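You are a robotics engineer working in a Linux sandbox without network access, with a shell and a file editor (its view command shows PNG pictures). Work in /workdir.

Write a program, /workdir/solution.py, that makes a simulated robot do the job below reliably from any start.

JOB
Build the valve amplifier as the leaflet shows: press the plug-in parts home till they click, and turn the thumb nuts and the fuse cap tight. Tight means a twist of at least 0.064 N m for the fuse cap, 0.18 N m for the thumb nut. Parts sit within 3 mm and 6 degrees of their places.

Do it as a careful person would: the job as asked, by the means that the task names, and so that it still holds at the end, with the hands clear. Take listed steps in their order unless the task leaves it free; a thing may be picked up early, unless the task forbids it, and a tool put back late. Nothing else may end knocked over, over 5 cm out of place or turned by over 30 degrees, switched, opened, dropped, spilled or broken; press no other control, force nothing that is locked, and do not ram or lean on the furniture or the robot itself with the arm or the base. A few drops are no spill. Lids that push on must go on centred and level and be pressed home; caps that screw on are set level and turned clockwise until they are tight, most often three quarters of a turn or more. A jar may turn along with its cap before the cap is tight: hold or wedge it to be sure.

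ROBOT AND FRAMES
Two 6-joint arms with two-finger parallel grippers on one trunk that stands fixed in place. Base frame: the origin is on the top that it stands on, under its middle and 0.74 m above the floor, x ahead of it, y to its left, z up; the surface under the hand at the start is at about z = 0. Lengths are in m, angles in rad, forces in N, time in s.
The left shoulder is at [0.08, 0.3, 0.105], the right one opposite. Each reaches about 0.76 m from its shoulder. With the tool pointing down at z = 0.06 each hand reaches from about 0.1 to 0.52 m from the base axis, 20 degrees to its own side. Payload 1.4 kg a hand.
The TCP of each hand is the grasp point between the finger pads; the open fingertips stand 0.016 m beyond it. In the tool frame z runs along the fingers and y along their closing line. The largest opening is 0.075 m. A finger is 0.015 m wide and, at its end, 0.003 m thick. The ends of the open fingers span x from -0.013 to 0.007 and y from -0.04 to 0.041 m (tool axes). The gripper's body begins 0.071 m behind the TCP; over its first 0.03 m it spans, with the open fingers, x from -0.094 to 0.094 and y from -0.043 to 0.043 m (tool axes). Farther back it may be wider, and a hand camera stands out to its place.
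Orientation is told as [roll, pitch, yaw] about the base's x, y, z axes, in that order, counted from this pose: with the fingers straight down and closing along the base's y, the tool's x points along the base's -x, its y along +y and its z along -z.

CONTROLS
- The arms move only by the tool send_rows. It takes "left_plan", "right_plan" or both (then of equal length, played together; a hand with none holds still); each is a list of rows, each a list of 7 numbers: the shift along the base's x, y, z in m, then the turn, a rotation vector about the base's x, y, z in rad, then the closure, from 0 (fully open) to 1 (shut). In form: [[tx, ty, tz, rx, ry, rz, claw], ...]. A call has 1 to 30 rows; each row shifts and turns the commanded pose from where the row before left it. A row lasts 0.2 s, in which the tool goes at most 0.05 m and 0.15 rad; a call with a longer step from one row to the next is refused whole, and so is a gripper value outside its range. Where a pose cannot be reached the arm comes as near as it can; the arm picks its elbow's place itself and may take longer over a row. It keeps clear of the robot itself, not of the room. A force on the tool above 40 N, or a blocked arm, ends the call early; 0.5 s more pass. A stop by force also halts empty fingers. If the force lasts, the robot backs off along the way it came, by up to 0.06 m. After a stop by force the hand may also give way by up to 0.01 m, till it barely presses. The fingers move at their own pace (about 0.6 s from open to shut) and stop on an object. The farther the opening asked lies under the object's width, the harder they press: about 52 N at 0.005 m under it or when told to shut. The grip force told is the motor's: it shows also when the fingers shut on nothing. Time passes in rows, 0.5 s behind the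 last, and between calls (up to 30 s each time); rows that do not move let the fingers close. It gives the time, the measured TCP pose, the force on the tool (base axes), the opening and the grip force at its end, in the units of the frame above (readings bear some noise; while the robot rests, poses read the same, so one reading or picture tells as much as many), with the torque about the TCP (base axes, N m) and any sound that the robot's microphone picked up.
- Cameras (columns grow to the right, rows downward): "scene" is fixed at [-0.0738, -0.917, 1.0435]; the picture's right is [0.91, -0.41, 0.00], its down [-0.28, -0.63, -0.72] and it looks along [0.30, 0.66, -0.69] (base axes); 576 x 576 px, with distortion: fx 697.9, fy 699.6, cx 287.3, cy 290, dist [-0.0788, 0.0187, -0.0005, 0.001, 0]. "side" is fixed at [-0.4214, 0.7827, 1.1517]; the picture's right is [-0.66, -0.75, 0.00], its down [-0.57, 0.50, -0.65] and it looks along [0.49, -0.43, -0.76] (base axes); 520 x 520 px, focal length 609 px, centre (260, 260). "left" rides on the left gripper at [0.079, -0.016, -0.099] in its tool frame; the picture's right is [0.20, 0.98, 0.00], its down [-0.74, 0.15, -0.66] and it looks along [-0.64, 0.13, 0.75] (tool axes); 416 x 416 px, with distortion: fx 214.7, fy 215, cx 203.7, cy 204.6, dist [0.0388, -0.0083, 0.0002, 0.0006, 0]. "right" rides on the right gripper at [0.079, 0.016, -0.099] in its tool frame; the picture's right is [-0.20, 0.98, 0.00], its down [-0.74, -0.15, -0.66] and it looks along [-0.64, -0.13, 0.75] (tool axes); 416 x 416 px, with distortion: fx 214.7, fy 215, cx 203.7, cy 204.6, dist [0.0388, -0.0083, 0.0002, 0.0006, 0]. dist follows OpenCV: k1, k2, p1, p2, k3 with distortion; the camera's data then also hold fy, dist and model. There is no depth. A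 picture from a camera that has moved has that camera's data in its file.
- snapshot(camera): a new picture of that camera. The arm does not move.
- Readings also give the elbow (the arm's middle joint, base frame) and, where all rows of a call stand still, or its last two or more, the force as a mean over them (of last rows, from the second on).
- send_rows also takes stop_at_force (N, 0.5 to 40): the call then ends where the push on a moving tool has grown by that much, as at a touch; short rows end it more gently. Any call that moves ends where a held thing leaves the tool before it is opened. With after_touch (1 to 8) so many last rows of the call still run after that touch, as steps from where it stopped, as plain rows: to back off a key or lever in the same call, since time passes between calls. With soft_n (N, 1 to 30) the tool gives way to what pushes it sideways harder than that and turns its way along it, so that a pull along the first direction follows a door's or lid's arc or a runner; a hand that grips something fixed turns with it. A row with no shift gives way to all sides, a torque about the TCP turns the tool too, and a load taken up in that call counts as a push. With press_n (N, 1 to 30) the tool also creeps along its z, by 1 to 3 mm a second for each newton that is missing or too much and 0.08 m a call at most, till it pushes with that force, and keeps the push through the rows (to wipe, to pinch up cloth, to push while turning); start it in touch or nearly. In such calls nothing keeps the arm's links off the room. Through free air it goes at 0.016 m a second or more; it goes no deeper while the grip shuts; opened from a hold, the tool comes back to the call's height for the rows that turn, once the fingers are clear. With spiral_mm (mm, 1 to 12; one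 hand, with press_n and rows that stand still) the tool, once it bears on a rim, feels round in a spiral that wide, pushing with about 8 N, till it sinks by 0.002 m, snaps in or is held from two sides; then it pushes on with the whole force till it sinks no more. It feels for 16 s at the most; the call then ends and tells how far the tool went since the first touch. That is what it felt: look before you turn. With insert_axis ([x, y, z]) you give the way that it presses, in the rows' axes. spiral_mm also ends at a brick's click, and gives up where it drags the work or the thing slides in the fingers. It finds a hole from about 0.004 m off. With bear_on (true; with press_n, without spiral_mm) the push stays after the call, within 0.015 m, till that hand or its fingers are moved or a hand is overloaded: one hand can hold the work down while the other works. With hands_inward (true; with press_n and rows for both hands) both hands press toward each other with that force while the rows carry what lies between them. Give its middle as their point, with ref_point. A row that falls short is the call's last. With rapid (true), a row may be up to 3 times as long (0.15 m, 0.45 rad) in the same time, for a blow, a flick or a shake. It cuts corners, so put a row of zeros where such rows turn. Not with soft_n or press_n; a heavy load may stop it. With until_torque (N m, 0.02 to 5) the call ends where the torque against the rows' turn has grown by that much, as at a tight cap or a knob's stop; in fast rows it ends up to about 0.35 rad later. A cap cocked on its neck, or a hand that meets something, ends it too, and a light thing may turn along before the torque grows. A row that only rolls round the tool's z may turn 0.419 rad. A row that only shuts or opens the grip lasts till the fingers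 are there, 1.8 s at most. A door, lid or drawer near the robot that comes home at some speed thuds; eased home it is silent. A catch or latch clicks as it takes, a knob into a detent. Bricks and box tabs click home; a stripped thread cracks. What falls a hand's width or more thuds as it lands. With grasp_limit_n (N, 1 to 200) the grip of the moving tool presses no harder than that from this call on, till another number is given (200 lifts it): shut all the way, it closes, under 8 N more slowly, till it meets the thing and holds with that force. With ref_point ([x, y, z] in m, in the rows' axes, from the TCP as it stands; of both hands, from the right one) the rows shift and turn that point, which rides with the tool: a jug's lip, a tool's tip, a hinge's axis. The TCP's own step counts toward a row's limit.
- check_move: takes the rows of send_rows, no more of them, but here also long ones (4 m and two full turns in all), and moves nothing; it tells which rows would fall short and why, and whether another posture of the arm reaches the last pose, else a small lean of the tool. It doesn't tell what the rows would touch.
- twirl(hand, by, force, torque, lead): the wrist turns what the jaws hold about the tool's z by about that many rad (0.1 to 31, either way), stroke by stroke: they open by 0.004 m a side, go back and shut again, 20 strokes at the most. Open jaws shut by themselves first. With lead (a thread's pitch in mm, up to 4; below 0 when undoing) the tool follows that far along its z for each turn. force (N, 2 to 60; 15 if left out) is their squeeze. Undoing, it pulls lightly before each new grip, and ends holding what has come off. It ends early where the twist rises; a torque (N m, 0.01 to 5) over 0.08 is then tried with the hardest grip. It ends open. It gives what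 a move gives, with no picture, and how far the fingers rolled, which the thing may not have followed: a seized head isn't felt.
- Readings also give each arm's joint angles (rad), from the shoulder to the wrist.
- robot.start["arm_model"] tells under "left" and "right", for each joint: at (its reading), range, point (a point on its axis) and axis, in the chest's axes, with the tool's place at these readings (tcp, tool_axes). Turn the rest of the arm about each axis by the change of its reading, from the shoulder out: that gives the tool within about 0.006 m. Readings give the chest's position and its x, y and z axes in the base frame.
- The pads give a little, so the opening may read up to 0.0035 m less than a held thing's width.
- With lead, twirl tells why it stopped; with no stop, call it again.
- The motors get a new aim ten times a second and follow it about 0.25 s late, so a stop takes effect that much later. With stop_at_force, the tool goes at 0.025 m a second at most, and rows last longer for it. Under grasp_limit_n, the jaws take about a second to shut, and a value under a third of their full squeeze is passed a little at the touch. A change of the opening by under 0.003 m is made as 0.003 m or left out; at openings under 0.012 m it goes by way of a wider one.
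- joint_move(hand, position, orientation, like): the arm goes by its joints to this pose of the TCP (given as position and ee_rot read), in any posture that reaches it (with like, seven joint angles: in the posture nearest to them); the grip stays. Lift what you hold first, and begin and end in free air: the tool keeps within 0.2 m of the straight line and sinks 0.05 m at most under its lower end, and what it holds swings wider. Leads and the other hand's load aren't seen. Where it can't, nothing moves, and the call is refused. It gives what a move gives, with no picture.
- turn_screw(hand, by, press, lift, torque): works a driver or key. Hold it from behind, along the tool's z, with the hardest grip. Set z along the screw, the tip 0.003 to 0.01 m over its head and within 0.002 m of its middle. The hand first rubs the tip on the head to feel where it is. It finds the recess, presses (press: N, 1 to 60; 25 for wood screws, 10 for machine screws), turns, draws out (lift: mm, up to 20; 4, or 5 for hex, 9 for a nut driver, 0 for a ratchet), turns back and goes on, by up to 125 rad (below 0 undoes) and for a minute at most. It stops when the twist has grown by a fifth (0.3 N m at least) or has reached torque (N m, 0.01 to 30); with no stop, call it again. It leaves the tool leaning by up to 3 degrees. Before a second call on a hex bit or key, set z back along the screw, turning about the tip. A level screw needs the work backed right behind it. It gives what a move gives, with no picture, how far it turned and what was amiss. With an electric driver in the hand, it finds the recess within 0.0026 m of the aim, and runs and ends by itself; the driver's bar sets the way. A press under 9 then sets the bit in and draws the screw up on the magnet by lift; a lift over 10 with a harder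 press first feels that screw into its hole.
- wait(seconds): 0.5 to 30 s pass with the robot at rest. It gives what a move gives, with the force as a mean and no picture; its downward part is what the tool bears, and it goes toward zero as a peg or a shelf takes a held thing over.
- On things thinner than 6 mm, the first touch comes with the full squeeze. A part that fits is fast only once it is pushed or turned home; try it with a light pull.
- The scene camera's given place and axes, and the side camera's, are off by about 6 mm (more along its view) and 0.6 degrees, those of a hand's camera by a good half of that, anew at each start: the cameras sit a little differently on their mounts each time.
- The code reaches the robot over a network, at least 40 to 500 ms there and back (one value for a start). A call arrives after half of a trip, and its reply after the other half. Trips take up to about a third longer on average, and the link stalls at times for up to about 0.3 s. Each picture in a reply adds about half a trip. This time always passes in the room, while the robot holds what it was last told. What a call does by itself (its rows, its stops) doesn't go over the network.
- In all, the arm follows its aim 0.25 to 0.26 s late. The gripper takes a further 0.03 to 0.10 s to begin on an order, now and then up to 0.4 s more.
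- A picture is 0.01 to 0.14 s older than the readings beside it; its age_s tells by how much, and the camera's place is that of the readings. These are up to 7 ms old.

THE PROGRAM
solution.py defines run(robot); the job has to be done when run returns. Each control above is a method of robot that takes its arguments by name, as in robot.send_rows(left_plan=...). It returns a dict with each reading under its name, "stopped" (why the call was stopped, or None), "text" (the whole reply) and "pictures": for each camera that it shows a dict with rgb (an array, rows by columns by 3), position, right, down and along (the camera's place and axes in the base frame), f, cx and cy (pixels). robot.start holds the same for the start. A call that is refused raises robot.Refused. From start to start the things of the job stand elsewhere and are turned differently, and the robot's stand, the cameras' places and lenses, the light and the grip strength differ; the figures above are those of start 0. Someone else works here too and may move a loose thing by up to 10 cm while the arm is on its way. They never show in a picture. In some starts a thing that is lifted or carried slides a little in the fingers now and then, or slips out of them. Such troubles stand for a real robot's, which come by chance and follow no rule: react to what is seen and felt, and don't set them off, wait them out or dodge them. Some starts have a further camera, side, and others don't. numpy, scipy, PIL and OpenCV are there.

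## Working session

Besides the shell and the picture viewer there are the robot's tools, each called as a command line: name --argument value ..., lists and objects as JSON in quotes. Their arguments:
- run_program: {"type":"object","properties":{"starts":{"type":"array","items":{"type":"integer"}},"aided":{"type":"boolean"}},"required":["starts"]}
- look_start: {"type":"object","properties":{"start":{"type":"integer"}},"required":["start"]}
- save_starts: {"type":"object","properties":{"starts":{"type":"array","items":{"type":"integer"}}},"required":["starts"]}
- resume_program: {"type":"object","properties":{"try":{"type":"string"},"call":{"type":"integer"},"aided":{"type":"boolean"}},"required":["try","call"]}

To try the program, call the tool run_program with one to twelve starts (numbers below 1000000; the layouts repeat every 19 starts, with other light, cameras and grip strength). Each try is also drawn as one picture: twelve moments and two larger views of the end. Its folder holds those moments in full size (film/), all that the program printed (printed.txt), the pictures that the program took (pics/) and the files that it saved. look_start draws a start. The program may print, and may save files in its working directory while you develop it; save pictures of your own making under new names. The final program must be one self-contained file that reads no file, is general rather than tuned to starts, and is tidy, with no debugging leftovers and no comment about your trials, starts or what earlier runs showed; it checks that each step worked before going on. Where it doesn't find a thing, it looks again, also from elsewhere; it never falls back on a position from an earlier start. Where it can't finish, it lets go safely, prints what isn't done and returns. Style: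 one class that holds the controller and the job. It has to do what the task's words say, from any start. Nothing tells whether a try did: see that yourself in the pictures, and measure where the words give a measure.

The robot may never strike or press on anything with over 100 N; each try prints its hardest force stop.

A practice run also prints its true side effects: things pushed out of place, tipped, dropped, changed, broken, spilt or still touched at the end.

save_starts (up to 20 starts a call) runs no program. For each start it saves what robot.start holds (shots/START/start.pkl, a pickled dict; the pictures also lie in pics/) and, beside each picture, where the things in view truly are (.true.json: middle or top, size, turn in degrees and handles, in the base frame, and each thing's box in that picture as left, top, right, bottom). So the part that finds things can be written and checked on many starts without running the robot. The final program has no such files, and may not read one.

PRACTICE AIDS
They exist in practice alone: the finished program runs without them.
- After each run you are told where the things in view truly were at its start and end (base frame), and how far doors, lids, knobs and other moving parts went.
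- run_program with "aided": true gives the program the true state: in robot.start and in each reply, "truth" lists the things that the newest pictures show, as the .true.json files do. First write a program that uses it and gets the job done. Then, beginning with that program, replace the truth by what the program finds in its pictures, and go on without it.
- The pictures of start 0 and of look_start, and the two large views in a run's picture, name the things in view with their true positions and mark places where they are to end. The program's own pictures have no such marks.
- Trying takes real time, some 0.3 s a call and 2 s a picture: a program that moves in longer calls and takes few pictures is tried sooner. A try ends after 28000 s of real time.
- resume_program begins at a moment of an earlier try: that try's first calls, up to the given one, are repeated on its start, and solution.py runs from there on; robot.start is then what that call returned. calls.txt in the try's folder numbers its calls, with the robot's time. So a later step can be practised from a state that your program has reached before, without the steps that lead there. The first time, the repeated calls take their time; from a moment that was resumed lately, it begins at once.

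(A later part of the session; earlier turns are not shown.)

```bash
cd /workdir && cat src/00_head.py src/10_geometry.py src/20_things.py
```

```text
"""Builds the valve amplifier of the leaflet with two arms."""
import itertools
import math
from types import SimpleNamespace as Record

import cv2
import numpy as np
from scipy.spatial.distance import cdist
from scipy.spatial.transform import Rotation

MM = .001
DEG = math.pi / 180

# ---------------------------------------------------------------- rigid motions

X, Y, Z = np.eye(3)


def pose(R=None, p=(0, 0, 0)):
    T = np.eye(4)
    if R is not None:
        T[:3, :3] = R
    T[:3, 3] = p
    return T


def shift(x=0., y=0., z=0.):
    return pose(None, (x, y, z))


def turn(axis, angle):
    return pose(cv2.Rodrigues(np.asarray(axis, float) * angle)[0])


def inverse(T):
    return pose(T[:3, :3].T, -T[:3, :3].T @ T[:3, 3])


def from_twist(d):
    """Pose from a rotation vector and a shift."""
    return pose(cv2.Rodrigues(np.array(d[:3], float))[0], d[3:])


def to_twist(T):
    return np.r_[Rotation.from_matrix(T[:3, :3]).as_rotvec(), T[:3, 3]]


def apply(T, points):
    return np.asarray(points) @ T[:3, :3].T + T[:3, 3]


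def unit(v):
    return v / (np.linalg.norm(v, axis=-1, keepdims=True) + 1e-12)


def along(axis, origin, side=X):
    """Pose at origin whose z is axis and whose x lies as near to side as it can."""
    z = unit(np.asarray(axis, float))
    y = np.cross(z, side)
    y = unit(y if np.linalg.norm(y) > .05 else np.cross(z, np.roll(side, 1)))
    return pose(np.c_[np.cross(y, z), y, z], origin)


def planar(x, y, yaw):
    return shift(x, y) @ turn(Z, yaw)


def angle_between(a, b):
    return math.acos(np.clip(unit(a) @ unit(b), -1, 1))


# ---------------------------------------------------------------- the arms

HANDS = ("left", "right")
OTHER = {"left": "right", "right": "left"}
SIDE = {"left": 1, "right": -1}
ROOT = {hand: np.array([.06, .3 * SIDE[hand], .105]) for hand in HANDS}
DOWN = pose(np.diag([-1., 1, -1]))      # the tool, fingers down, at no roll, pitch or yaw
UPPER_ARM, FOREARM, WRIST, CRANK = .264, .2522, .0737, .2402
TCP = shift(.044, 0, .1666)             # seen from the last joint
OPEN = .075
# Joints: base turn, shoulder, elbow, wrist pitch, wrist swing, roll.
JOINT_AXES = np.array([Z, Y, Y, Y, -X, Z])
JOINT_STEPS = np.array([[0, 0, 0], [.02, 0, 0], [0, 0, UPPER_ARM], [0, 0, FOREARM],
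                        [0, 0, WRIST], [0, 0, 0]])
JOINT_ZERO = np.array([0, 0, -CRANK, CRANK, 0, 0])
LOWER = np.array([-2.3, -1.2, .55, -1.5, -1.3, -2.02])
UPPER = np.array([2.3, 1.9, 2.95, 1.52, 1.3, 2.02])
BACKLASH = np.array([1.7, .6, 0, 0, 1.2, .6]) * 1e-3
CROSS = np.array([np.cross(np.eye(3), axis) for axis in JOINT_AXES])


def link_frames(root, q):
    """Frames of the six links and of the tool for joint angles q (..., 6)."""
    angle = (np.asarray(q) + JOINT_ZERO)[..., None, None]
    steps = np.zeros(angle.shape[:-2] + (4, 4))
    steps[..., :3, :3] = np.eye(3) + np.sin(angle) * CROSS + (1 - np.cos(angle)) * (CROSS @ CROSS)
    steps[..., :3, 3] = JOINT_STEPS
    steps[..., 3, 3] = 1
    frames = [root @ steps[..., 0, :, :]]
    for j in range(1, 6):
        frames.append(frames[-1] @ steps[..., j, :, :])
    return np.stack(frames + [frames[-1] @ TCP], -3)


def joint_angles(root, T):
    """Elbow-up joint angles for tool poses T (..., 4, 4); NaN where out of reach."""
    T = inverse(root) @ T @ inverse(TCP)
    w, tool_x, tool_z = T[..., :3, 3], T[..., :3, 0], T[..., :3, 2]
    base = np.arctan2(w[..., 1], w[..., 0])
    out = np.stack([np.cos(base), np.sin(base), 0 * base], -1)
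    left = np.cross(Z, out)
    swing = np.arcsin(np.clip((tool_z * left).sum(-1), -1, 1))
    pitch = np.arctan2((tool_z * out).sum(-1), tool_z[..., 2]) % (2 * np.pi)
    a = np.hypot(w[..., 0], w[..., 1]) - .02 - WRIST * np.sin(pitch)
    b = w[..., 2] - WRIST * np.cos(pitch)
    c = (a * a + b * b - UPPER_ARM ** 2 - FOREARM ** 2) / (2 * UPPER_ARM * FOREARM)
    bend = np.arccos(np.where(abs(c) <= 1, c, np.nan))
    shoulder = np.arctan2(a, b) - np.arctan2(FOREARM * np.sin(bend), UPPER_ARM + FOREARM * c)
    zero_x = out * np.cos(pitch)[..., None] - Z * np.sin(pitch)[..., None]
    roll = np.arctan2((tool_x * np.cross(tool_z, zero_x)).sum(-1), (tool_x * zero_x).sum(-1))
    return np.stack([base, shoulder, bend + CRANK, pitch - shoulder - bend - CRANK, swing, roll], -1)


def joint_lines(frames):
    """Direction of, and a point on, each joint's axis."""
    return np.einsum("...jab,jb->...ja", frames[..., :6, :3, :3], JOINT_AXES), frames[..., :6, :3, 3]


def gravity_load(root, q):
    """Moment of the hand's weight about each joint, per newton."""
    frames = link_frames(root, q)
    axes, points = joint_lines(frames)
    middle = frames[..., 5, :3, 3] + .04 * frames[..., 5, :3, 2]
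    return (axes * np.cross(middle[..., None, :] - points, -Z)).sum(-1)


def joint_margin(q):
    """How far the nearest joint is from its limit; negative beyond it or out of reach."""
    return np.nan_to_num(np.minimum(q - LOWER, UPPER - q).min(-1), nan=-1)


# The robot as balls: rows of x, y, z, radius in mm.
FINGER_SECTIONS = [(13, -5, 5, 3.4), (7, -11, 6, 4.5), (0, -17, 6, 6), (-8, -25, 7, 8),  # z, x from,
                   (-17, -34, 7, 10.5), (-28, -45, 8, 14), (-41, -60, 9, 20), (-57, -94, 10, 26)]  # to, thickness


def finger_balls():
    balls = []
    for z, x0, x1, thick in FINGER_SECTIONS:
        count = int(np.clip((x1 - x0) / thick + 1, 3, 6))
        balls += [(x, thick / 2, z, thick / 2 + .5) for x in np.linspace(x0 + thick / 2, x1 - thick / 2, count)]
    return np.array(balls) * MM


def hand_balls(hand):
    y = -16 * SIDE[hand]
    palm = [(x, side, -80, 17) for x in (-80, -55, -30, -5) for side in (-29, 0, 29)]
    motor = [(-44, 0, z, 33) for z in (-105, -135, -165)] + [(-78, side, -102, 18) for side in (-15, 15)]
    camera = [(88, y, -106, 25)] + [(x, y * (x + 44) / 127, -134 + (x + 44) * .22, 12) for x in (0, 20, 40, 60)]
    return np.array(palm + motor + camera) * MM


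FINGER_BALLS = finger_balls()
HAND_BALLS = {hand: hand_balls(hand) for hand in HANDS}
LINK_BALLS = np.array([  # link, then a ball in its frame
    (0, 0, 0, -70, 48), (0, 10, 0, -35, 48), (1, 0, 0, 0, 52), (1, 0, 0, 50, 44), (1, 0, 0, 95, 40),
    (1, 0, 0, 135, 40), (1, 0, 0, 175, 40), (1, 0, 0, 215, 46), (2, 0, 0, 0, 56), (2, -50, 0, 10, 46),
    (2, -50, 0, 55, 46), (2, -40, 0, 95, 42), (2, -30, 0, 135, 40), (2, -18, 0, 175, 40), (2, -5, 0, 215, 40),
    (3, 0, 0, 0, 46), (3, -25, 0, 35, 38), (3, -62, 0, 74, 42)])


def robot_balls(hand, frames, width, load=None):
    """Centres (..., n, 3) and radii of the balls of an arm: links, hand, fingers, then the load."""
    finger = FINGER_BALLS + [0, width / 2, 0, 0]
    tool = np.vstack([HAND_BALLS[hand], finger, finger * [1, -1, 1, 1]] + ([] if load is None else [load]))
    links = frames[..., LINK_BALLS[:, 0], :3, :]
    on_links = np.einsum("...nab,nb->...na", links[..., :3], LINK_BALLS[:, 1:4] * MM) + links[..., 3]
    on_tool = tool[:, :3] @ np.swapaxes(frames[..., 6, :3, :3], -1, -2) + frames[..., 6, None, :3, 3]
    return np.concatenate([on_links, on_tool], -2), np.r_[LINK_BALLS[:, 4] * MM, tool[:, 3]]



# ---------------------------------------------------------------- the things

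COLOURS = dict(  # of the ends or the top, and of the sides
    mat=[(65, 90, 105)] * 2, plate=[(160, 150, 130)] * 2, red=[(95, 30, 25), (60, 22, 26)],
    white=[(215, 205, 175), (135, 125, 100)], brass=[(140, 120, 55), (105, 88, 38)],
    copper=[(170, 125, 50), (130, 92, 35)], steel=[(150, 140, 120), (115, 107, 90)],
    brown=[(60, 45, 33), (38, 32, 25)], black=[(36, 36, 31), (22, 22, 19)], gold=[(125, 100, 40), (62, 56, 29)],
    cream=[(155, 153, 125), (85, 88, 75)], scarlet=[(110, 40, 33), (50, 23, 25)], blue=[(32, 54, 98)] * 2,
    grey=[(46, 60, 67)] * 2, core=[(52, 53, 45)] * 2, pins=[(63, 68, 65)] * 2, tin=[(102, 104, 92)] * 2,
    orange=[(160, 90, 55), (110, 58, 35)], wood=[(150, 110, 60), (90, 66, 38)], paper=[(185, 175, 150)] * 2)


def shape(tubes=(), boxes=(), spacing=2):
    """A thing as tubes (x, y, inner and outer radius, foot, top, colour) and boxes (corner, corner, colour) in mm.

    Tubes of glass are solid but do not show.
    """
    shows = np.array([item[-1] != "glass" for item in tubes], bool)
    colours = [COLOURS[item[-1]] for item in list(tubes) + list(boxes) if item[-1] != "glass"]
    tubes = np.array([item[:6] for item in tubes], float).reshape(-1, 6) * MM
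    boxes = np.array([item[:2] for item in boxes], float).reshape(-1, 2, 3) * MM
    corners = [(x + s * r, y + s * r, z) for x, y, _, r, z0, z1 in tubes for s, z in ((-1, z0), (1, z1))]
    corners = np.vstack([np.reshape(corners, (-1, 3)), boxes.reshape(-1, 3)])
    low, high = corners.min(0), corners.max(0)
    return Record(solid=tubes, tubes=tubes[shows], boxes=boxes, colours=np.array(colours, float), spacing=spacing * MM,
                  middle=(low + high) / 2, half=(high - low) / 2)


def turned(*rings):
    """A round part from rings (inner and outer radius, foot, top, colour); its z points up once it is fitted."""
    return shape([(0, 0) + ring for ring in rings])


def valve(length):
    return turned((0, 6.5, 0, 13.5, "pins"), (0, 10.7, 7, length - 7, "glass"), (0, 7, length - 7, length, "glass"),
                  (0, 8.2, 13.5, length - 10, "core"), (0, 5.5, length - 10, length - 7, "core"))


PLATE = 52
BOTH = (-1, 1)
CHASSIS = shape(
    [tube for s in BOTH for tube in (
        (s * 88, -45, 0, 13.3, PLATE, 59, "white"), (s * 29.3, -45, 0, 13.3, PLATE, 59, "white"),
        (s * 62.2, 11.4, 18, 20, PLATE, 60.5, "brass"), (s * 118.4, 75.6, 0, 2.9, PLATE, 103.4, "steel"),
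        (s * 145.4, -45, 0, 5, PLATE, 89, "copper"), (s * 145.4, -45, 0, 3, 89, 103, "steel"),
        (s * 58.1, -91.9, 0, 3, PLATE, 65.2, "steel"))]
    + [(0, 11.4, 9.4, 16.9, PLATE, 62.9, "brown"), (-135.2, 11.4, 0, 6.7, PLATE, 71.8, "black")],
    [((-157.4, -107.2, PLATE - .1), (157.4, 107.2, PLATE), "plate"), ((-165, -115, 12), (165, 115, 48.5), "red"),
     ((-43.8, 49.4, PLATE), (43.8, 105.4, 108.5), "black")], spacing=4.5)

WELLS = [(-65, -30, 9.7), (0, -30, 7.4), (0, 30, 7.4), (65, -30, 7.4), (65, 30, 7.4)]
FUSE_IN_RACK = shift(-.065, .03, .008)
LEAFLET_LEAN = turn(Y, 30 * DEG)
TABLE = np.array([(-.09, -.65), (.8, .65)])     # about its middle

SHAPES = {
    "chassis": CHASSIS,
    "transformer": turned((3.4, 28, 0, 13, "black"), (3.4, 28, 13, 28.5, "gold"), (3.4, 28, 28.5, 42, "black")),
    "nut": turned((3.3, 7, 0, 3.5, "gold"), (3.3, 12.6, 3.5, 14, "gold"), (0, 3.3, 13.5, 13.6, "black")),
    "fuse": turned((0, 3, 0, 32, "cream")),
    "fuse cap": turned((0, 11.2, 0, 23.5, "scarlet")),
    "rectifier": turned((0, 9, 0, 11, "core"), (0, 16, 11, 27, "brown"), (0, 14.8, 27, 80, "glass"), (0, 9, 80, 88, "glass"),
                        (0, 10.5, 27, 79, "core"), (0, 7, 79, 82, "core")),
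    "capacitor": turned((0, 17, 0, 11, "blue"), (0, 17.6, 11, 51.8, "blue"), (0, 13.5, 51.8, 52, "grey")),
    "input valve": valve(54),
    "output valve": valve(77),
    "can": turned((12, 13.5, 0, 49, "tin"), (6, 13.5, 49, 50, "tin"), (0, 12, 1, 48.5, "black")),
    "guard": shape([], [((-158, -23, 0), (158, 23, 5), "orange")], spacing=4),
    "knob": turned((0, 13.7, 0, 17.5, "cream"), (0, 12.5, 17.5, 19, "cream"), (0, 8.8, 19, 19.2, "gold")),
    "rack": shape([(x, y, 0, r, 18, 18.1, "brown") for x, y, r in WELLS], [((-95, -60, 0), (95, 60, 18), "wood")], spacing=4),
    "cradle": shape([], [((-65, -20, 0), (65, 20, 14), "wood")] + [((x - 6, y - 4, 0), (x + 6, y + 4, 22), "wood")
                                                                  for x in (-58, 58) for y in (-28, 28)]),
    "leaflet": shape([], [((0, -210, 0), (175, 210, 297), "paper")], spacing=8),
    "stand": shape([(0, 0, 0, 52, 0, 45, "black"), (0, 0, 0, 40, 45, 110, "black"), (-22, 0, 0, 38, 110, 200, "black"),
                    (-65, 0, 0, 45, 200, 330, "black"), (-140, 0, 0, 75, 330, 900, "black")],
                   [((16, y - 104, 0), (104, y + 104, 4), "black") for y in (-300, 300)]),
    "room": shape([], [((800, -900, 0), (900, 900, 900), "paper")] + [((-400, y - 50, 0), (900, y + 50, 900), "paper")
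                                                                      for y in (-840, 840)]),
}


def part(width, hold, squeeze, entry, seat, places, fix, inset=13, glass=False):
    """How a part is fitted, in mm: its width, the height of the TCP over its foot, the grip's force, the height
    at which its foot meets its place and at which it ends, those places on the chassis, and what makes it fast."""
    return Record(width=width * MM, hold=hold * MM, squeeze=squeeze, entry=entry * MM, seat=seat * MM,
                  places=np.array(places) * MM, fix=fix, inset=inset * MM, glass=glass)


def pair(x, y):
    return [(x, y), (-x, y)]


PARTS = {
    "transformer": part(56, 23, 200, 106, 52, pair(118.4, 75.6), None),
    "nut": part(25, 19, 200, 106, 94, pair(118.4, 75.6), "screw"),
    "fuse": part(6, 38, 10, 71.8, 52, [(-135.2, 11.4)], None),
    "fuse cap": part(22, 23, 200, 75, 60, [(-135.2, 11.4)], "screw"),
    "rectifier": part(29.5, 48, 200, 62.9, 52, [(0, 11.4)], "press", 19, True),
    "capacitor": part(35, 42, 200, 60.5, 52, pair(62.2, 11.4), "press", 15),
    "input valve": part(21.5, 41, 200, 59, 52, pair(29.3, -45), "press", 14, True),
    "output valve": part(21.5, 44, 200, 59, 52, pair(88, -45), "press", 14, True),
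    "can": part(27, 41, 200, 107, 59, pair(29.3, -45), "press"),
    "guard": part(46, -5, 200, 106, 89, [(0, -45)], None),
    "knob": part(27.5, 20, 200, 65.2, 53, pair(58.1, -91.9), "press"),
}


def thing(kind, T):
    return Record(kind=kind, shape=SHAPES[kind], T=T, fitted=False, known_end=False)


def centre(item):
    return apply(item.T, item.shape.middle)


def lies(item):
    return abs(item.T[2, 2]) < .7


def solids_of(things):
    """Things as rounded boxes: the motion into each one's frame, its half sizes and its corner radius."""
    frames, sizes = [], []
    for item in things:
        into = inverse(item.T)
        for x, y, _, r, z0, z1 in item.shape.solid:
            frames.append(shift(-x, -y, -(z0 + z1) / 2) @ into)
            sizes.append((r, r, (z1 - z0) / 2, r))
        for low, high in item.shape.boxes:
            frames.append(shift(*-(low + high) / 2) @ into)
            sizes.append((*(high - low) / 2, 0))
    return Record(frames=np.reshape(frames, (-1, 4, 4)), sizes=np.reshape(sizes, (-1, 4)))


def gap_to_solids(centres, radii, solids, far=.05):
    """Distance of each ball from the nearest solid, up to far."""
    flat, radii = centres.reshape(-1, 3), np.broadcast_to(radii, centres.shape[:-1]).ravel()
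    gap = np.full(len(flat), far)
    if len(solids.sizes):
        middles = -np.einsum("nba,nb->na", solids.frames[:, :3, :3], solids.frames[:, :3, 3])
        ball, solid = np.nonzero(cdist(flat, middles) - np.linalg.norm(solids.sizes[:, :3], axis=1) < (far + radii)[:, None])
        frames, sizes = solids.frames[solid], solids.sizes[solid]
        out = abs(np.einsum("nab,nb->na", frames[:, :3, :3], flat[ball]) + frames[:, :3, 3]) - sizes[:, :3]
        side = np.hypot(*np.maximum(out[:, :2] + sizes[:, 3:], 0).T) - sizes[:, 3]
        np.minimum.at(gap, ball, np.hypot(np.maximum(side, 0), np.maximum(out[:, 2], 0)) - radii[ball])
    return gap.reshape(centres.shape[:-1])


def balls_of(item):
    """Balls (x, y, z, radius) that fill a part, in its own frame."""
    balls = []
    for _, _, _, r, z0, z1 in item.shape.solid:
        small = min(r, max((z1 - z0) / 2, 3 * MM))
        ring = [(0, 0)] if small > .7 * r else [((r - small) * math.cos(a), (r - small) * math.sin(a))
                                                for a in np.arange(8) * np.pi / 4]
        count = int(max(z1 - z0 - 2 * small, 0) / small + 1.9)
        balls += [(x, y, z, small) for x, y in ring for z in np.linspace(z0 + small, z1 - small, count)]
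    for low, high in item.shape.boxes:
        balls += [(x, y, (low[2] + high[2]) / 2, 5 * MM) for x in np.linspace(low[0] + 4 * MM, high[0] - 4 * MM, 22)
                  for y in (low[1] + 4 * MM, high[1] - 4 * MM)]
    return np.array(balls)
```

```bash
cd /workdir && cat src/30_vision.py src/35_find.py
```

```text
# ---------------------------------------------------------------- seeing


def lens_of(picture):
    f = np.array([picture["f"], picture.get("fy", picture["f"])], float)
    return Record(f=f, c=np.array([picture["cx"], picture["cy"]], float),
                  dist=np.array(picture.get("dist", [0] * 5), float))


def given_pose(picture):
    u, _, v = np.linalg.svd(np.array([picture["right"], picture["down"], picture["along"]], float).T)
    return pose(u @ v, picture["position"])


def project(lens, points):
    """Pixels of points in the camera's frame."""
    n = np.clip(points[..., :2] / np.maximum(points[..., 2:], 1e-3), -1.5, 1.5)
    x, y, r2 = n[..., 0], n[..., 1], (n * n).sum(-1)
    k1, k2, p1, p2, k3 = lens.dist
    g = 1 + r2 * (k1 + r2 * (k2 + r2 * k3))
    return np.stack([x * g + 2 * p1 * x * y + p2 * (r2 + 2 * x * x),
                     y * g + p1 * (r2 + 2 * y * y) + 2 * p2 * x * y], -1) * lens.f + lens.c


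def rays(lens, pixels):
    """Directions in the camera's frame, with z = 1."""
    K = np.array([[lens.f[0], 0, lens.c[0]], [0, lens.f[1], lens.c[1]], [0, 0, 1]])
    flat = cv2.undistortPoints(np.asarray(pixels, float).reshape(-1, 1, 2), K, lens.dist).reshape(-1, 2)
    return np.c_[flat, np.ones(len(flat))]


def sample(image, pixels):
    pixels = pixels.astype(np.float32)
    return cv2.remap(image, pixels[..., 0], pixels[..., 1], cv2.INTER_LINEAR, borderMode=cv2.BORDER_CONSTANT)


def free_of(lens, size, centres, radii):
    """Mask of the pixels that none of these balls, given in the camera's frame, hides."""
    steps = np.arange(size // 4) * 4 + 1.5
    directions = unit(rays(lens, np.stack(np.meshgrid(steps, steps), -1))).astype(np.float32)
    distance = np.linalg.norm(centres, axis=1)
    ahead = (distance > 1.6 * radii) & (centres[:, 2] > 0)
    limit = np.sqrt(1 - (radii[ahead] / distance[ahead]) ** 2).astype(np.float32)
    hidden = (directions @ unit(centres[ahead]).T.astype(np.float32) > limit).any(1)
    mask = cv2.resize((~hidden).reshape(len(steps), -1).astype(np.float32), (size, size)) > .7
    return cv2.erode(mask.astype(np.uint8), np.ones((5, 5)), borderValue=0)


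def seen_at(view, points):
    """Pixels of points, and whether they lie in the open part of the picture."""
    local = apply(inverse(view.T), points)
    pixels = project(view.lens, local)
    index = np.clip(pixels + .5, 0, len(view.mask) - 1).astype(int)
    return pixels, (local[..., 2] > .02) & (view.mask[index[..., 1], index[..., 0]] > 0)


def cast_shape(form, origin, d):
    """Where rays first meet a shape, and its colour there; all in the shape's frame."""
    d = np.where(abs(d) < 1e-9, 1e-9, d)
    x, y, inner, outer, z0, z1 = form.tubes.T
    ox, oy, dz = origin[0] - x, origin[1] - y, d[:, 2:]
    a = d[:, :1] ** 2 + d[:, 1:2] ** 2
    nearest = -(ox * d[:, :1] + oy * d[:, 1:2]) / a
    miss = ox * ox + oy * oy - a * nearest ** 2
    end = (np.where(dz < 0, z1, z0) - origin[2]) / dz
    r2 = miss + a * (end - nearest) ** 2
    ends, walls = np.where((r2 < outer ** 2) & (r2 >= inner ** 2), end, np.inf), np.inf
    for r, way in ((outer, -1), (inner, 1)):
        t = nearest + way * np.sqrt(np.maximum(r * r - miss, 0) / a)
        z = origin[2] + t * dz
        walls = np.minimum(walls, np.where((miss < r * r) & (z > z0) & (z < z1), t, np.inf))
    t = (form.boxes - origin) / d[:, None, None]
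    enter = t.min(2)
    first = np.where(enter.max(2) < t.max(2).min(2), enter.max(2), np.inf)
    flat = enter.argmax(2) == 2
    hits = np.hstack([ends, np.where(flat, first, np.inf), walls, np.where(flat, np.inf, first)])
    hits[hits <= 0] = np.inf
    return hits.min(1), np.vstack([form.colours[:, 0], form.colours[:, 1]])[hits.argmin(1)]


def cast(things, origin, d):
    """Depth and colour that rays meet among these things on the mat."""
    depth = np.where(d[:, 2] < 0, -origin[2] / np.minimum(d[:, 2], -1e-9), 9.)
    colour = np.tile(np.array(COLOURS["mat"][0], float), (len(d), 1))
    for item in things:
        to = centre(item) - origin
        near = np.nonzero(to @ to - np.maximum(unit(d) @ to, 0) ** 2 < item.shape.half @ item.shape.half)[0]
        if len(near):
            t, tint = cast_shape(item.shape, apply(inverse(item.T), origin), d[near] @ item.T[:3, :3])
            closer = t < depth[near]
            depth[near[closer]], colour[near[closer]] = t[closer], tint[closer]
    return depth, colour


def edges_of(form, eye):
    """Points on a shape's rims, corners and outlines as seen from eye, and their directions."""
    points, directions = [], []

    def line(a, b):
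        count = max(int(np.linalg.norm(b - a) / form.spacing), 1)
        points.append(a + np.outer((np.arange(count) + .5) / count, b - a))
        directions.append(np.tile(unit(b - a), (count, 1)))

    for x, y, inner, outer, z0, z1 in form.tubes:
        for r in (inner, outer) if inner else (outer,):
            a = np.linspace(0, 2 * np.pi, max(int(2 * np.pi * r / form.spacing), 8), endpoint=False)
            for z in (z0, z1):
                points.append(np.c_[x + r * np.cos(a), y + r * np.sin(a), z + 0 * a])
                directions.append(np.c_[-np.sin(a), np.cos(a), 0 * a])
        away = max(math.hypot(eye[0] - x, eye[1] - y), outer)
        for s in BOTH:
            a = math.atan2(eye[1] - y, eye[0] - x) + s * math.acos(outer / away)
            line(*[np.array([x + outer * math.cos(a), y + outer * math.sin(a), z]) for z in (z0, z1)])
    for box in form.boxes:
        for axis, corner in itertools.product(range(3), itertools.product((0, 1), repeat=3)):
            if corner[axis] == 0 and (corner[2] or box[1, 2] - box[0, 2] > MM):
                a = box[corner, (0, 1, 2)]
                line(a, a + (box[1] - box[0]) * np.eye(3)[axis])
    return np.vstack(points), np.vstack(directions)


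def expected_edges(view, item, others):
    """The edges of a thing that should show in a view, with the step in colour across each."""
    eye = view.T[:3, 3]
    points, directions = edges_of(item.shape, apply(inverse(item.T), eye))
    pixels, shown = seen_at(view, apply(item.T, points))
    points, directions, pixels = points[shown], directions[shown], pixels[shown]
    if not len(points):
        return None
    to_camera = inverse(view.T) @ item.T
    run = unit(project(view.lens, apply(to_camera, points + directions * 1e-4)) - pixels)
    across = np.c_[-run[:, 1], run[:, 0]]
    d = rays(view.lens, [pixels - across, pixels, pixels + across]) @ view.T[:3, :3].T
    depth, colour = cast([item] + others, eye, d)
    step = colour.reshape(3, -1, 3)[2] - colour.reshape(3, -1, 3)[0]
    keep = (depth.reshape(3, -1)[1] > apply(to_camera, points)[:, 2] - 1.5 * MM) & (np.linalg.norm(step, axis=1) > 25)
    return Record(points=points[keep], pixels=pixels[keep], across=across[keep], step=step[keep]) if keep.any() else None


def find_edges(view, edges, reach):
    """For each expected edge, the best match within reach pixels across it, and its weight."""
    s = np.arange(-reach - 1, reach + 1.01, .5)
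    profile = sample(view.image, edges.pixels[:, None] + s[:, None] * edges.across[:, None])
    change, s = profile[:, 2:] - profile[:, :-2], s[1:-1]
    g = np.einsum("nsk,nk->ns", change, unit(edges.step))
    g -= .5 * np.sqrt(np.maximum((change ** 2).sum(2) - g * g, 0))
    peak = (g[:, 1:-1] >= g[:, 2:]) & (g[:, 1:-1] > g[:, :-2])
    enough = .35 * np.linalg.norm(edges.step, axis=1)[:, None]
    score = np.where(peak, np.minimum(g[:, 1:-1], enough) * np.exp(-.5 * (s[1:-1] / reach) ** 2), 0)
    best, row = score.argmax(1) + 1, np.arange(len(g))
    before, at, after = g[row, best - 1], g[row, best], g[row, best + 1]
    offset = s[best] + .25 * (before - after) / np.minimum(before - 2 * at + after, -1e-6)
    found = score.max(1) > 2.5
    return edges.pixels + np.where(found, offset, 0)[:, None] * edges.across, np.clip(at / 12, 0, 1) * found


def fit_edges(item, views, others, pivot, spread, reaches=(6, 4, 2, 2)):
    """Lays a thing's edges on those in the views. It may turn and shift by about spread in the frame pivot.

    Gives the thing's pose, that motion, what the edges tell about it, their number and the share that fits.
    """
    seat, motion = inverse(pivot) @ item.T, np.eye(4)
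    prior = 1 / np.square(np.maximum(spread, 1e-7))
    told, share, count = np.zeros((6, 6)), 0, 0
    for reach in reaches:
        moved = Record(shape=item.shape, T=pivot @ motion @ seat)
        matches = [(view, edges, *find_edges(view, edges, reach)) for view in views
                   for edges in [expected_edges(view, moved, others)] if edges]
        for _ in range(3 if matches else 0):
            slopes, errors, weights = [], [], []
            for view, edges, pixels, weight in matches:
                to_camera = inverse(view.T) @ pivot
                points = apply(motion @ seat, edges.points)
                local = apply(to_camera, points)
                g = edges.across * view.lens.f / local[:, 2:]
                g = np.c_[g, -(g * local[:, :2]).sum(1) / local[:, 2]] @ to_camera[:3, :3]
                slopes.append(np.c_[np.cross(points, g), g])
                errors.append(((pixels - project(view.lens, local)) * edges.across).sum(1))
                weights.append(weight)
            J, e, w = np.vstack(slopes), np.concatenate(errors), np.concatenate(weights)
            share, count = ((w > 0) & (abs(e) < .8)).mean(), len(e)
            w = w / (1 + (4 * e / reach) ** 2)
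            told = J.T @ (J * w[:, None])
            motion = from_twist(np.linalg.solve(told + np.diag(prior), J.T @ (w * e) - prior * to_twist(motion))) @ motion
    return Record(T=pivot @ motion @ seat, motion=motion, told=told, share=share, count=count)


def search_edges(view, item, others, pivot, covariance, random):
    """A pose at which a thing's edges roughly meet the picture, among turns and shifts in the frame pivot."""
    T = item.T
    for blur in (5, 3.5, 2.5, 1.5):
        edges = expected_edges(view, Record(shape=item.shape, T=T), others)
        if not edges:
            break
        some = random.permutation(len(edges.points))[:300]
        points, across, step = apply(inverse(pivot) @ T, edges.points[some]), edges.across[some], edges.step[some]
        tries = random.multivariate_normal(np.zeros(6), covariance, 1200)
        moved = points @ Rotation.from_rotvec(tries[:, :3]).as_matrix().transpose(0, 2, 1) + tries[:, None, 3:]
        pixels = project(view.lens, apply(inverse(view.T) @ pivot, moved))
        smooth = cv2.GaussianBlur(view.image, (0, 0), blur)
        change = sample(smooth, pixels + blur * across) - sample(smooth, pixels - blur * across)
        strength = np.clip((change * step).sum(-1) / (step * step).sum(-1), -.4, .4) * sample(view.mask, pixels)
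        best = tries[np.argsort(-strength.mean(1))[:30]]
        T = pivot @ from_twist(best[:8].mean(0)) @ inverse(pivot) @ T
        covariance = np.cov(best.T)
    return T


def plane_grid(low, high, cell, z):
    """Points of a level grid; rows run along y and columns along x."""
    x, y = np.meshgrid(np.arange(low[0], high[0], cell), np.arange(low[1], high[1], cell))
    return np.stack([x, y, z + 0 * x], -1)


def chassis_guesses(view):
    """Likely poses of the chassis in a view from afar, by its pale plate, red rim and black transformer."""
    def features(rgb):
        level = np.log(rgb + 12.)
        return np.stack([level.mean(-1), 2 * (level[..., 0] - level[..., 1]), level[..., 1] - level[..., 2]], -1)

    cell, half = 5 * MM, 44
    grid = plane_grid((-.1, -.65), (.75, .65), cell, PLATE * MM)
    pixels, shown = seen_at(view, grid)
    top = features(sample(view.image, pixels)).astype(np.float32)
    top = np.where(shown[..., None], np.clip(top - np.median(top[shown], 0), -1, 1), 0).astype(np.float32)
    patch = plane_grid((-half * cell,) * 2, ((half + .5) * cell,) * 2, cell, 0).reshape(-1, 3)
    eye = view.T[:3, 3] - (.32, 0, 0)
    found = []
    for yaw in np.arange(0, 360, 5) * DEG:
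        _, colour = cast([thing("chassis", turn(Z, yaw))], eye, patch + PLATE * MM * Z - eye)
        model = (features(colour) - features(np.array(COLOURS["mat"][0]))).reshape(2 * half + 1, -1, 3)
        model = np.clip(model, -1, 1).astype(np.float32)
        score = cv2.matchTemplate(top, model - model.mean((0, 1)), cv2.TM_CCORR_NORMED)
        row, column = np.unravel_index(score.argmax(), score.shape)
        found.append((score.max(), *grid[row + half, column + half, :2], yaw))
    return [planar(*item[1:]) for item in sorted(found, reverse=True)[:4]]



# ---------------------------------------------------------------- telling things by their colours


def tints(rgb):
    """Brightness, redness against green, and greenness against blue, all on a log scale."""
    level = np.log(np.asarray(rgb, np.float32) + 12)
    return np.stack([level.mean(-1), level[..., 0] - level[..., 1], level[..., 1] - level[..., 2]], -1)


MAT = tints(COLOURS["mat"][0])


def mat_tint(image, mask, before):
    """The mat's tint in this picture, or the one from before where too little of it shows."""
    values = tints(image[::4, ::4][mask[::4, ::4] > 0])
    values = values[(abs(values - MAT) < [.7, .2, .18]).all(1) & (values[:, 1:].sum(1) < -.05)]
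    return np.median(values, 0) if len(values) > 300 else before


def tints_at(view, pixels):
    """Tints in a view, as they differ from the mat's."""
    return tints(sample(view.image, pixels)) - view.mat


def warmth(tint):
    return tint[..., 1] + tint[..., 2]


def unlike_mat(tint):
    return abs(warmth(tint) - .04) > .18


def misfit(tint, colour):
    """How unlikely a surface of this colour is to show this tint."""
    usual = tints(colour) - MAT
    spread = np.float32([.35, .06, .07]) + np.float32([0, .15, .12]) * abs(usual)
    return np.log1p((((tint - usual) / spread) ** 2).sum(-1) / 3) + np.log(spread).sum(-1) / 3


def clarity(eyes, depth, spots):
    """How well things on these spots can be made out from these places, at these depths in the picture."""
    to = eyes - spots
    steep = to[..., 2] / np.linalg.norm(to, axis=-1)
    return np.minimum((.24 / np.maximum(depth, .1)) ** 2, 1) * np.minimum((steep / .75) ** 4, 1)


def clarity_in(view, spots):
    return seen_at(view, spots)[1] * clarity(view.T[:3, 3], apply(inverse(view.T), spots)[..., 2], spots)


def without(view, things):
    """The view with these things masked out."""
    size = len(view.mask)
    steps = np.arange(size // 4) * 4 + 1.5
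    d = rays(view.lens, np.stack(np.meshgrid(steps, steps), -1)) @ view.T[:3, :3].T
    bare = (cast(things, view.T[:3, 3], d)[1] == COLOURS["mat"][0]).all(1).reshape(len(steps), -1)
    bare = cv2.resize(cv2.erode(bare.astype(np.uint8), np.ones((3, 3))), (size, size), interpolation=cv2.INTER_NEAREST)
    return Record(**{**vars(view), "mask": view.mask * bare})


def votes(views, grid, test):
    """By how much the views agree (1) or deny (-1) that the tint at each point passes a test; 0 where none sees it."""
    yes, total = 0, .02
    for view in views:
        weight = clarity_in(view, grid)
        yes, total = yes + weight * (2 * test(tints_at(view, seen_at(view, grid)[0])) - 1), total + weight
    return (yes / total).astype(np.float32)


def best_rectangle(values, grid, size, yaws):
    """Where a rectangle covers the highest values with the lowest round it: how well it does, and its pose."""
    cell = grid[0, 1, 0] - grid[0, 0, 0]
    half = int((np.hypot(*size) / 2 + .02) / cell)
    values = cv2.copyMakeBorder(values, *[half] * 4, cv2.BORDER_CONSTANT)
    patch = plane_grid((-half * cell,) * 2, ((half + .5) * cell,) * 2, cell, 0)
    found = []
    for yaw in yaws:
        beyond = (abs(apply(turn(Z, -yaw), patch)[..., :2]) - np.array(size) / 2).max(-1)
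        model = (beyond < 0) / (beyond < 0).sum() - (abs(beyond - .008) < .008) / (abs(beyond - .008) < .008).sum()
        score = cv2.matchTemplate(values, model.astype(np.float32), cv2.TM_CCORR) / 2
        found.append((score.max(), *grid.reshape(-1, 3)[score.argmax(), :2], yaw))
    return max(found)[0], planar(*max(found)[1:])


def match_colours(item, views, others, reach=0., swing=0., fine=90):
    """Slides a thing by up to reach, and turns it by up to swing, to where the views show its colours best.

    Gives that pose, the area (mm2) by which it explains them better than the other things do alone,
    how much of that area falls on each mm2, and how much of it is in sight.
    """
    middle, radius = centre(item), np.linalg.norm(item.shape.half)
    steps = np.linspace(-reach, reach, 5) if reach else [0]
    motions = np.array([planar(x, y, yaw) for x in steps for y in steps for yaw in (np.linspace(-swing, swing, 3) if swing else [0])])
    motions = pose(None, middle) @ motions @ pose(None, -middle)
    gains, area, seen, total = np.zeros(len(motions)), 1e-9, 0., 1e-9
    for view in views:
        eye = view.T[:3, 3]
        step = np.sqrt(np.prod(np.sort(item.shape.half)[1:]) / fine)
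        plane = plane_grid((-1.1 * radius,) * 2, (1.1 * radius,) * 2, step, 0).reshape(-1, 3)
        d = apply(along(middle - eye, middle), plane) - eye
        depth, colour = cast([item], eye, d)
        d, depth, colour = (values[(colour != COLOURS["mat"][0]).any(1)] for values in (d, depth, colour))
        behind, background = cast(others, eye, d)
        pixels, shown = seen_at(view, (eye + d * depth[:, None]) @ motions[:, :3, :3].transpose(0, 2, 1) + motions[:, None, :3, 3])
        shown &= depth < behind + .01
        if shown.any():
            tint = tints_at(view, pixels)
            weight = clarity(eye, apply(inverse(view.T), middle)[2], middle) + .02
            gains += weight * (step / MM) ** 2 * (shown * (misfit(tint, background) - misfit(tint, colour))).sum(1)
            area += weight * (step / MM) ** 2 * shown.sum(1)
            seen, total = max(seen, shown.mean(1).max()), total + weight
    best = gains.argmax()
    return Record(T=motions[best] @ item.T, gain=gains[best] / total, density=(gains / area)[best], seen=seen)


def blobs(views, grid):
    """Patches of the grid that do not look like the mat: their middles, directions and areas."""
    odd = (votes(views, grid, unlike_mat) > .4).astype(np.uint8)
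    count, labels = cv2.connectedComponents(cv2.morphologyEx(odd, cv2.MORPH_OPEN, np.ones((3, 3))))
    found = []
    for label in range(1, count):
        points = grid[labels == label]
        axis = np.linalg.eigh(np.cov(points.T))[1][:, -1]
        found.append(Record(at=points.mean(0), axis=axis, area=len(points) * (grid[0, 1, 0] - grid[0, 0, 0]) ** 2))
    return sorted(found, key=lambda blob: -blob.area)


def resting_poses(kind, at, axis):
    """A round part on the mat: standing, on its head, and lying either way along an axis."""
    radius, _, middle = SHAPES[kind].half
    return ([shift(at[0], at[1]), shift(at[0], at[1], 2 * middle) @ turn(X, np.pi)]
            + [along(way * axis, (at[0], at[1], radius), Z) @ shift(z=-middle) for way in BOTH])


def best_views(views, at, count=3):
    return sorted(views, key=lambda view: -clarity_in(view, at + .02 * np.array([X, Y, -X, -Y])).sum())[:count]


def refine(item, views, others, reaches=(.004, .0012)):
    """Moves a thing to where its colours match best, and gives the match."""
    for reach in reaches:
        match = match_colours(item, views, others, reach, 20 * reach * lies(item))
        item.T = match.T
    return match


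def identify(blob, kinds, views, others):
    """The part of one of these kinds, in its pose, that best explains what the views show at a blob; or None."""
    views, rough, fine = best_views(views, blob.at), [], []
    for kind in kinds:
        radius, _, middle = SHAPES[kind].half
        for T in resting_poses(kind, blob.at, blob.axis):
            item = thing(kind, T)
            if .42 < blob.area / (4 * radius * (middle if lies(item) else .8 * radius)) < 4:
                odds = 1 if (lies(item) if middle > .022 else T[2, 2] > .5) else .85
                match = match_colours(item, views, others, .007, .15 * lies(item), 25)
                rough.append((match.gain * odds, odds, thing(kind, match.T)))
    for _, odds, item in sorted(rough, key=lambda entry: -entry[0])[:4]:
        match = refine(item, views, others)
        if match.density > .6 and match.seen > .6:
            item.gain = match.gain * odds
            fine.append(item)
    return max(fine, key=lambda item: item.gain, default=None)


def turned_round(item):
    """A lying part with its ends exchanged."""
    return thing(item.kind, pose(None, centre(item)) @ turn(Z, np.pi) @ pose(None, -centre(item)) @ item.T)


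def table_middle(view):
    """The y of the table's middle, by the mat's colour in a view from afar."""
    grid = plane_grid((TABLE[0, 0], -1.05), (TABLE[1, 0], 1.05), .01, 0)
    pixels, shown = seen_at(view, grid)
    rows = (shown * (.8 - unlike_mat(tints_at(view, pixels)))).sum(1)
    return grid[np.convolve(rows, np.ones(round(200 * TABLE[1, 1])), "valid").argmax(), 0, 1] + TABLE[1, 1]
```

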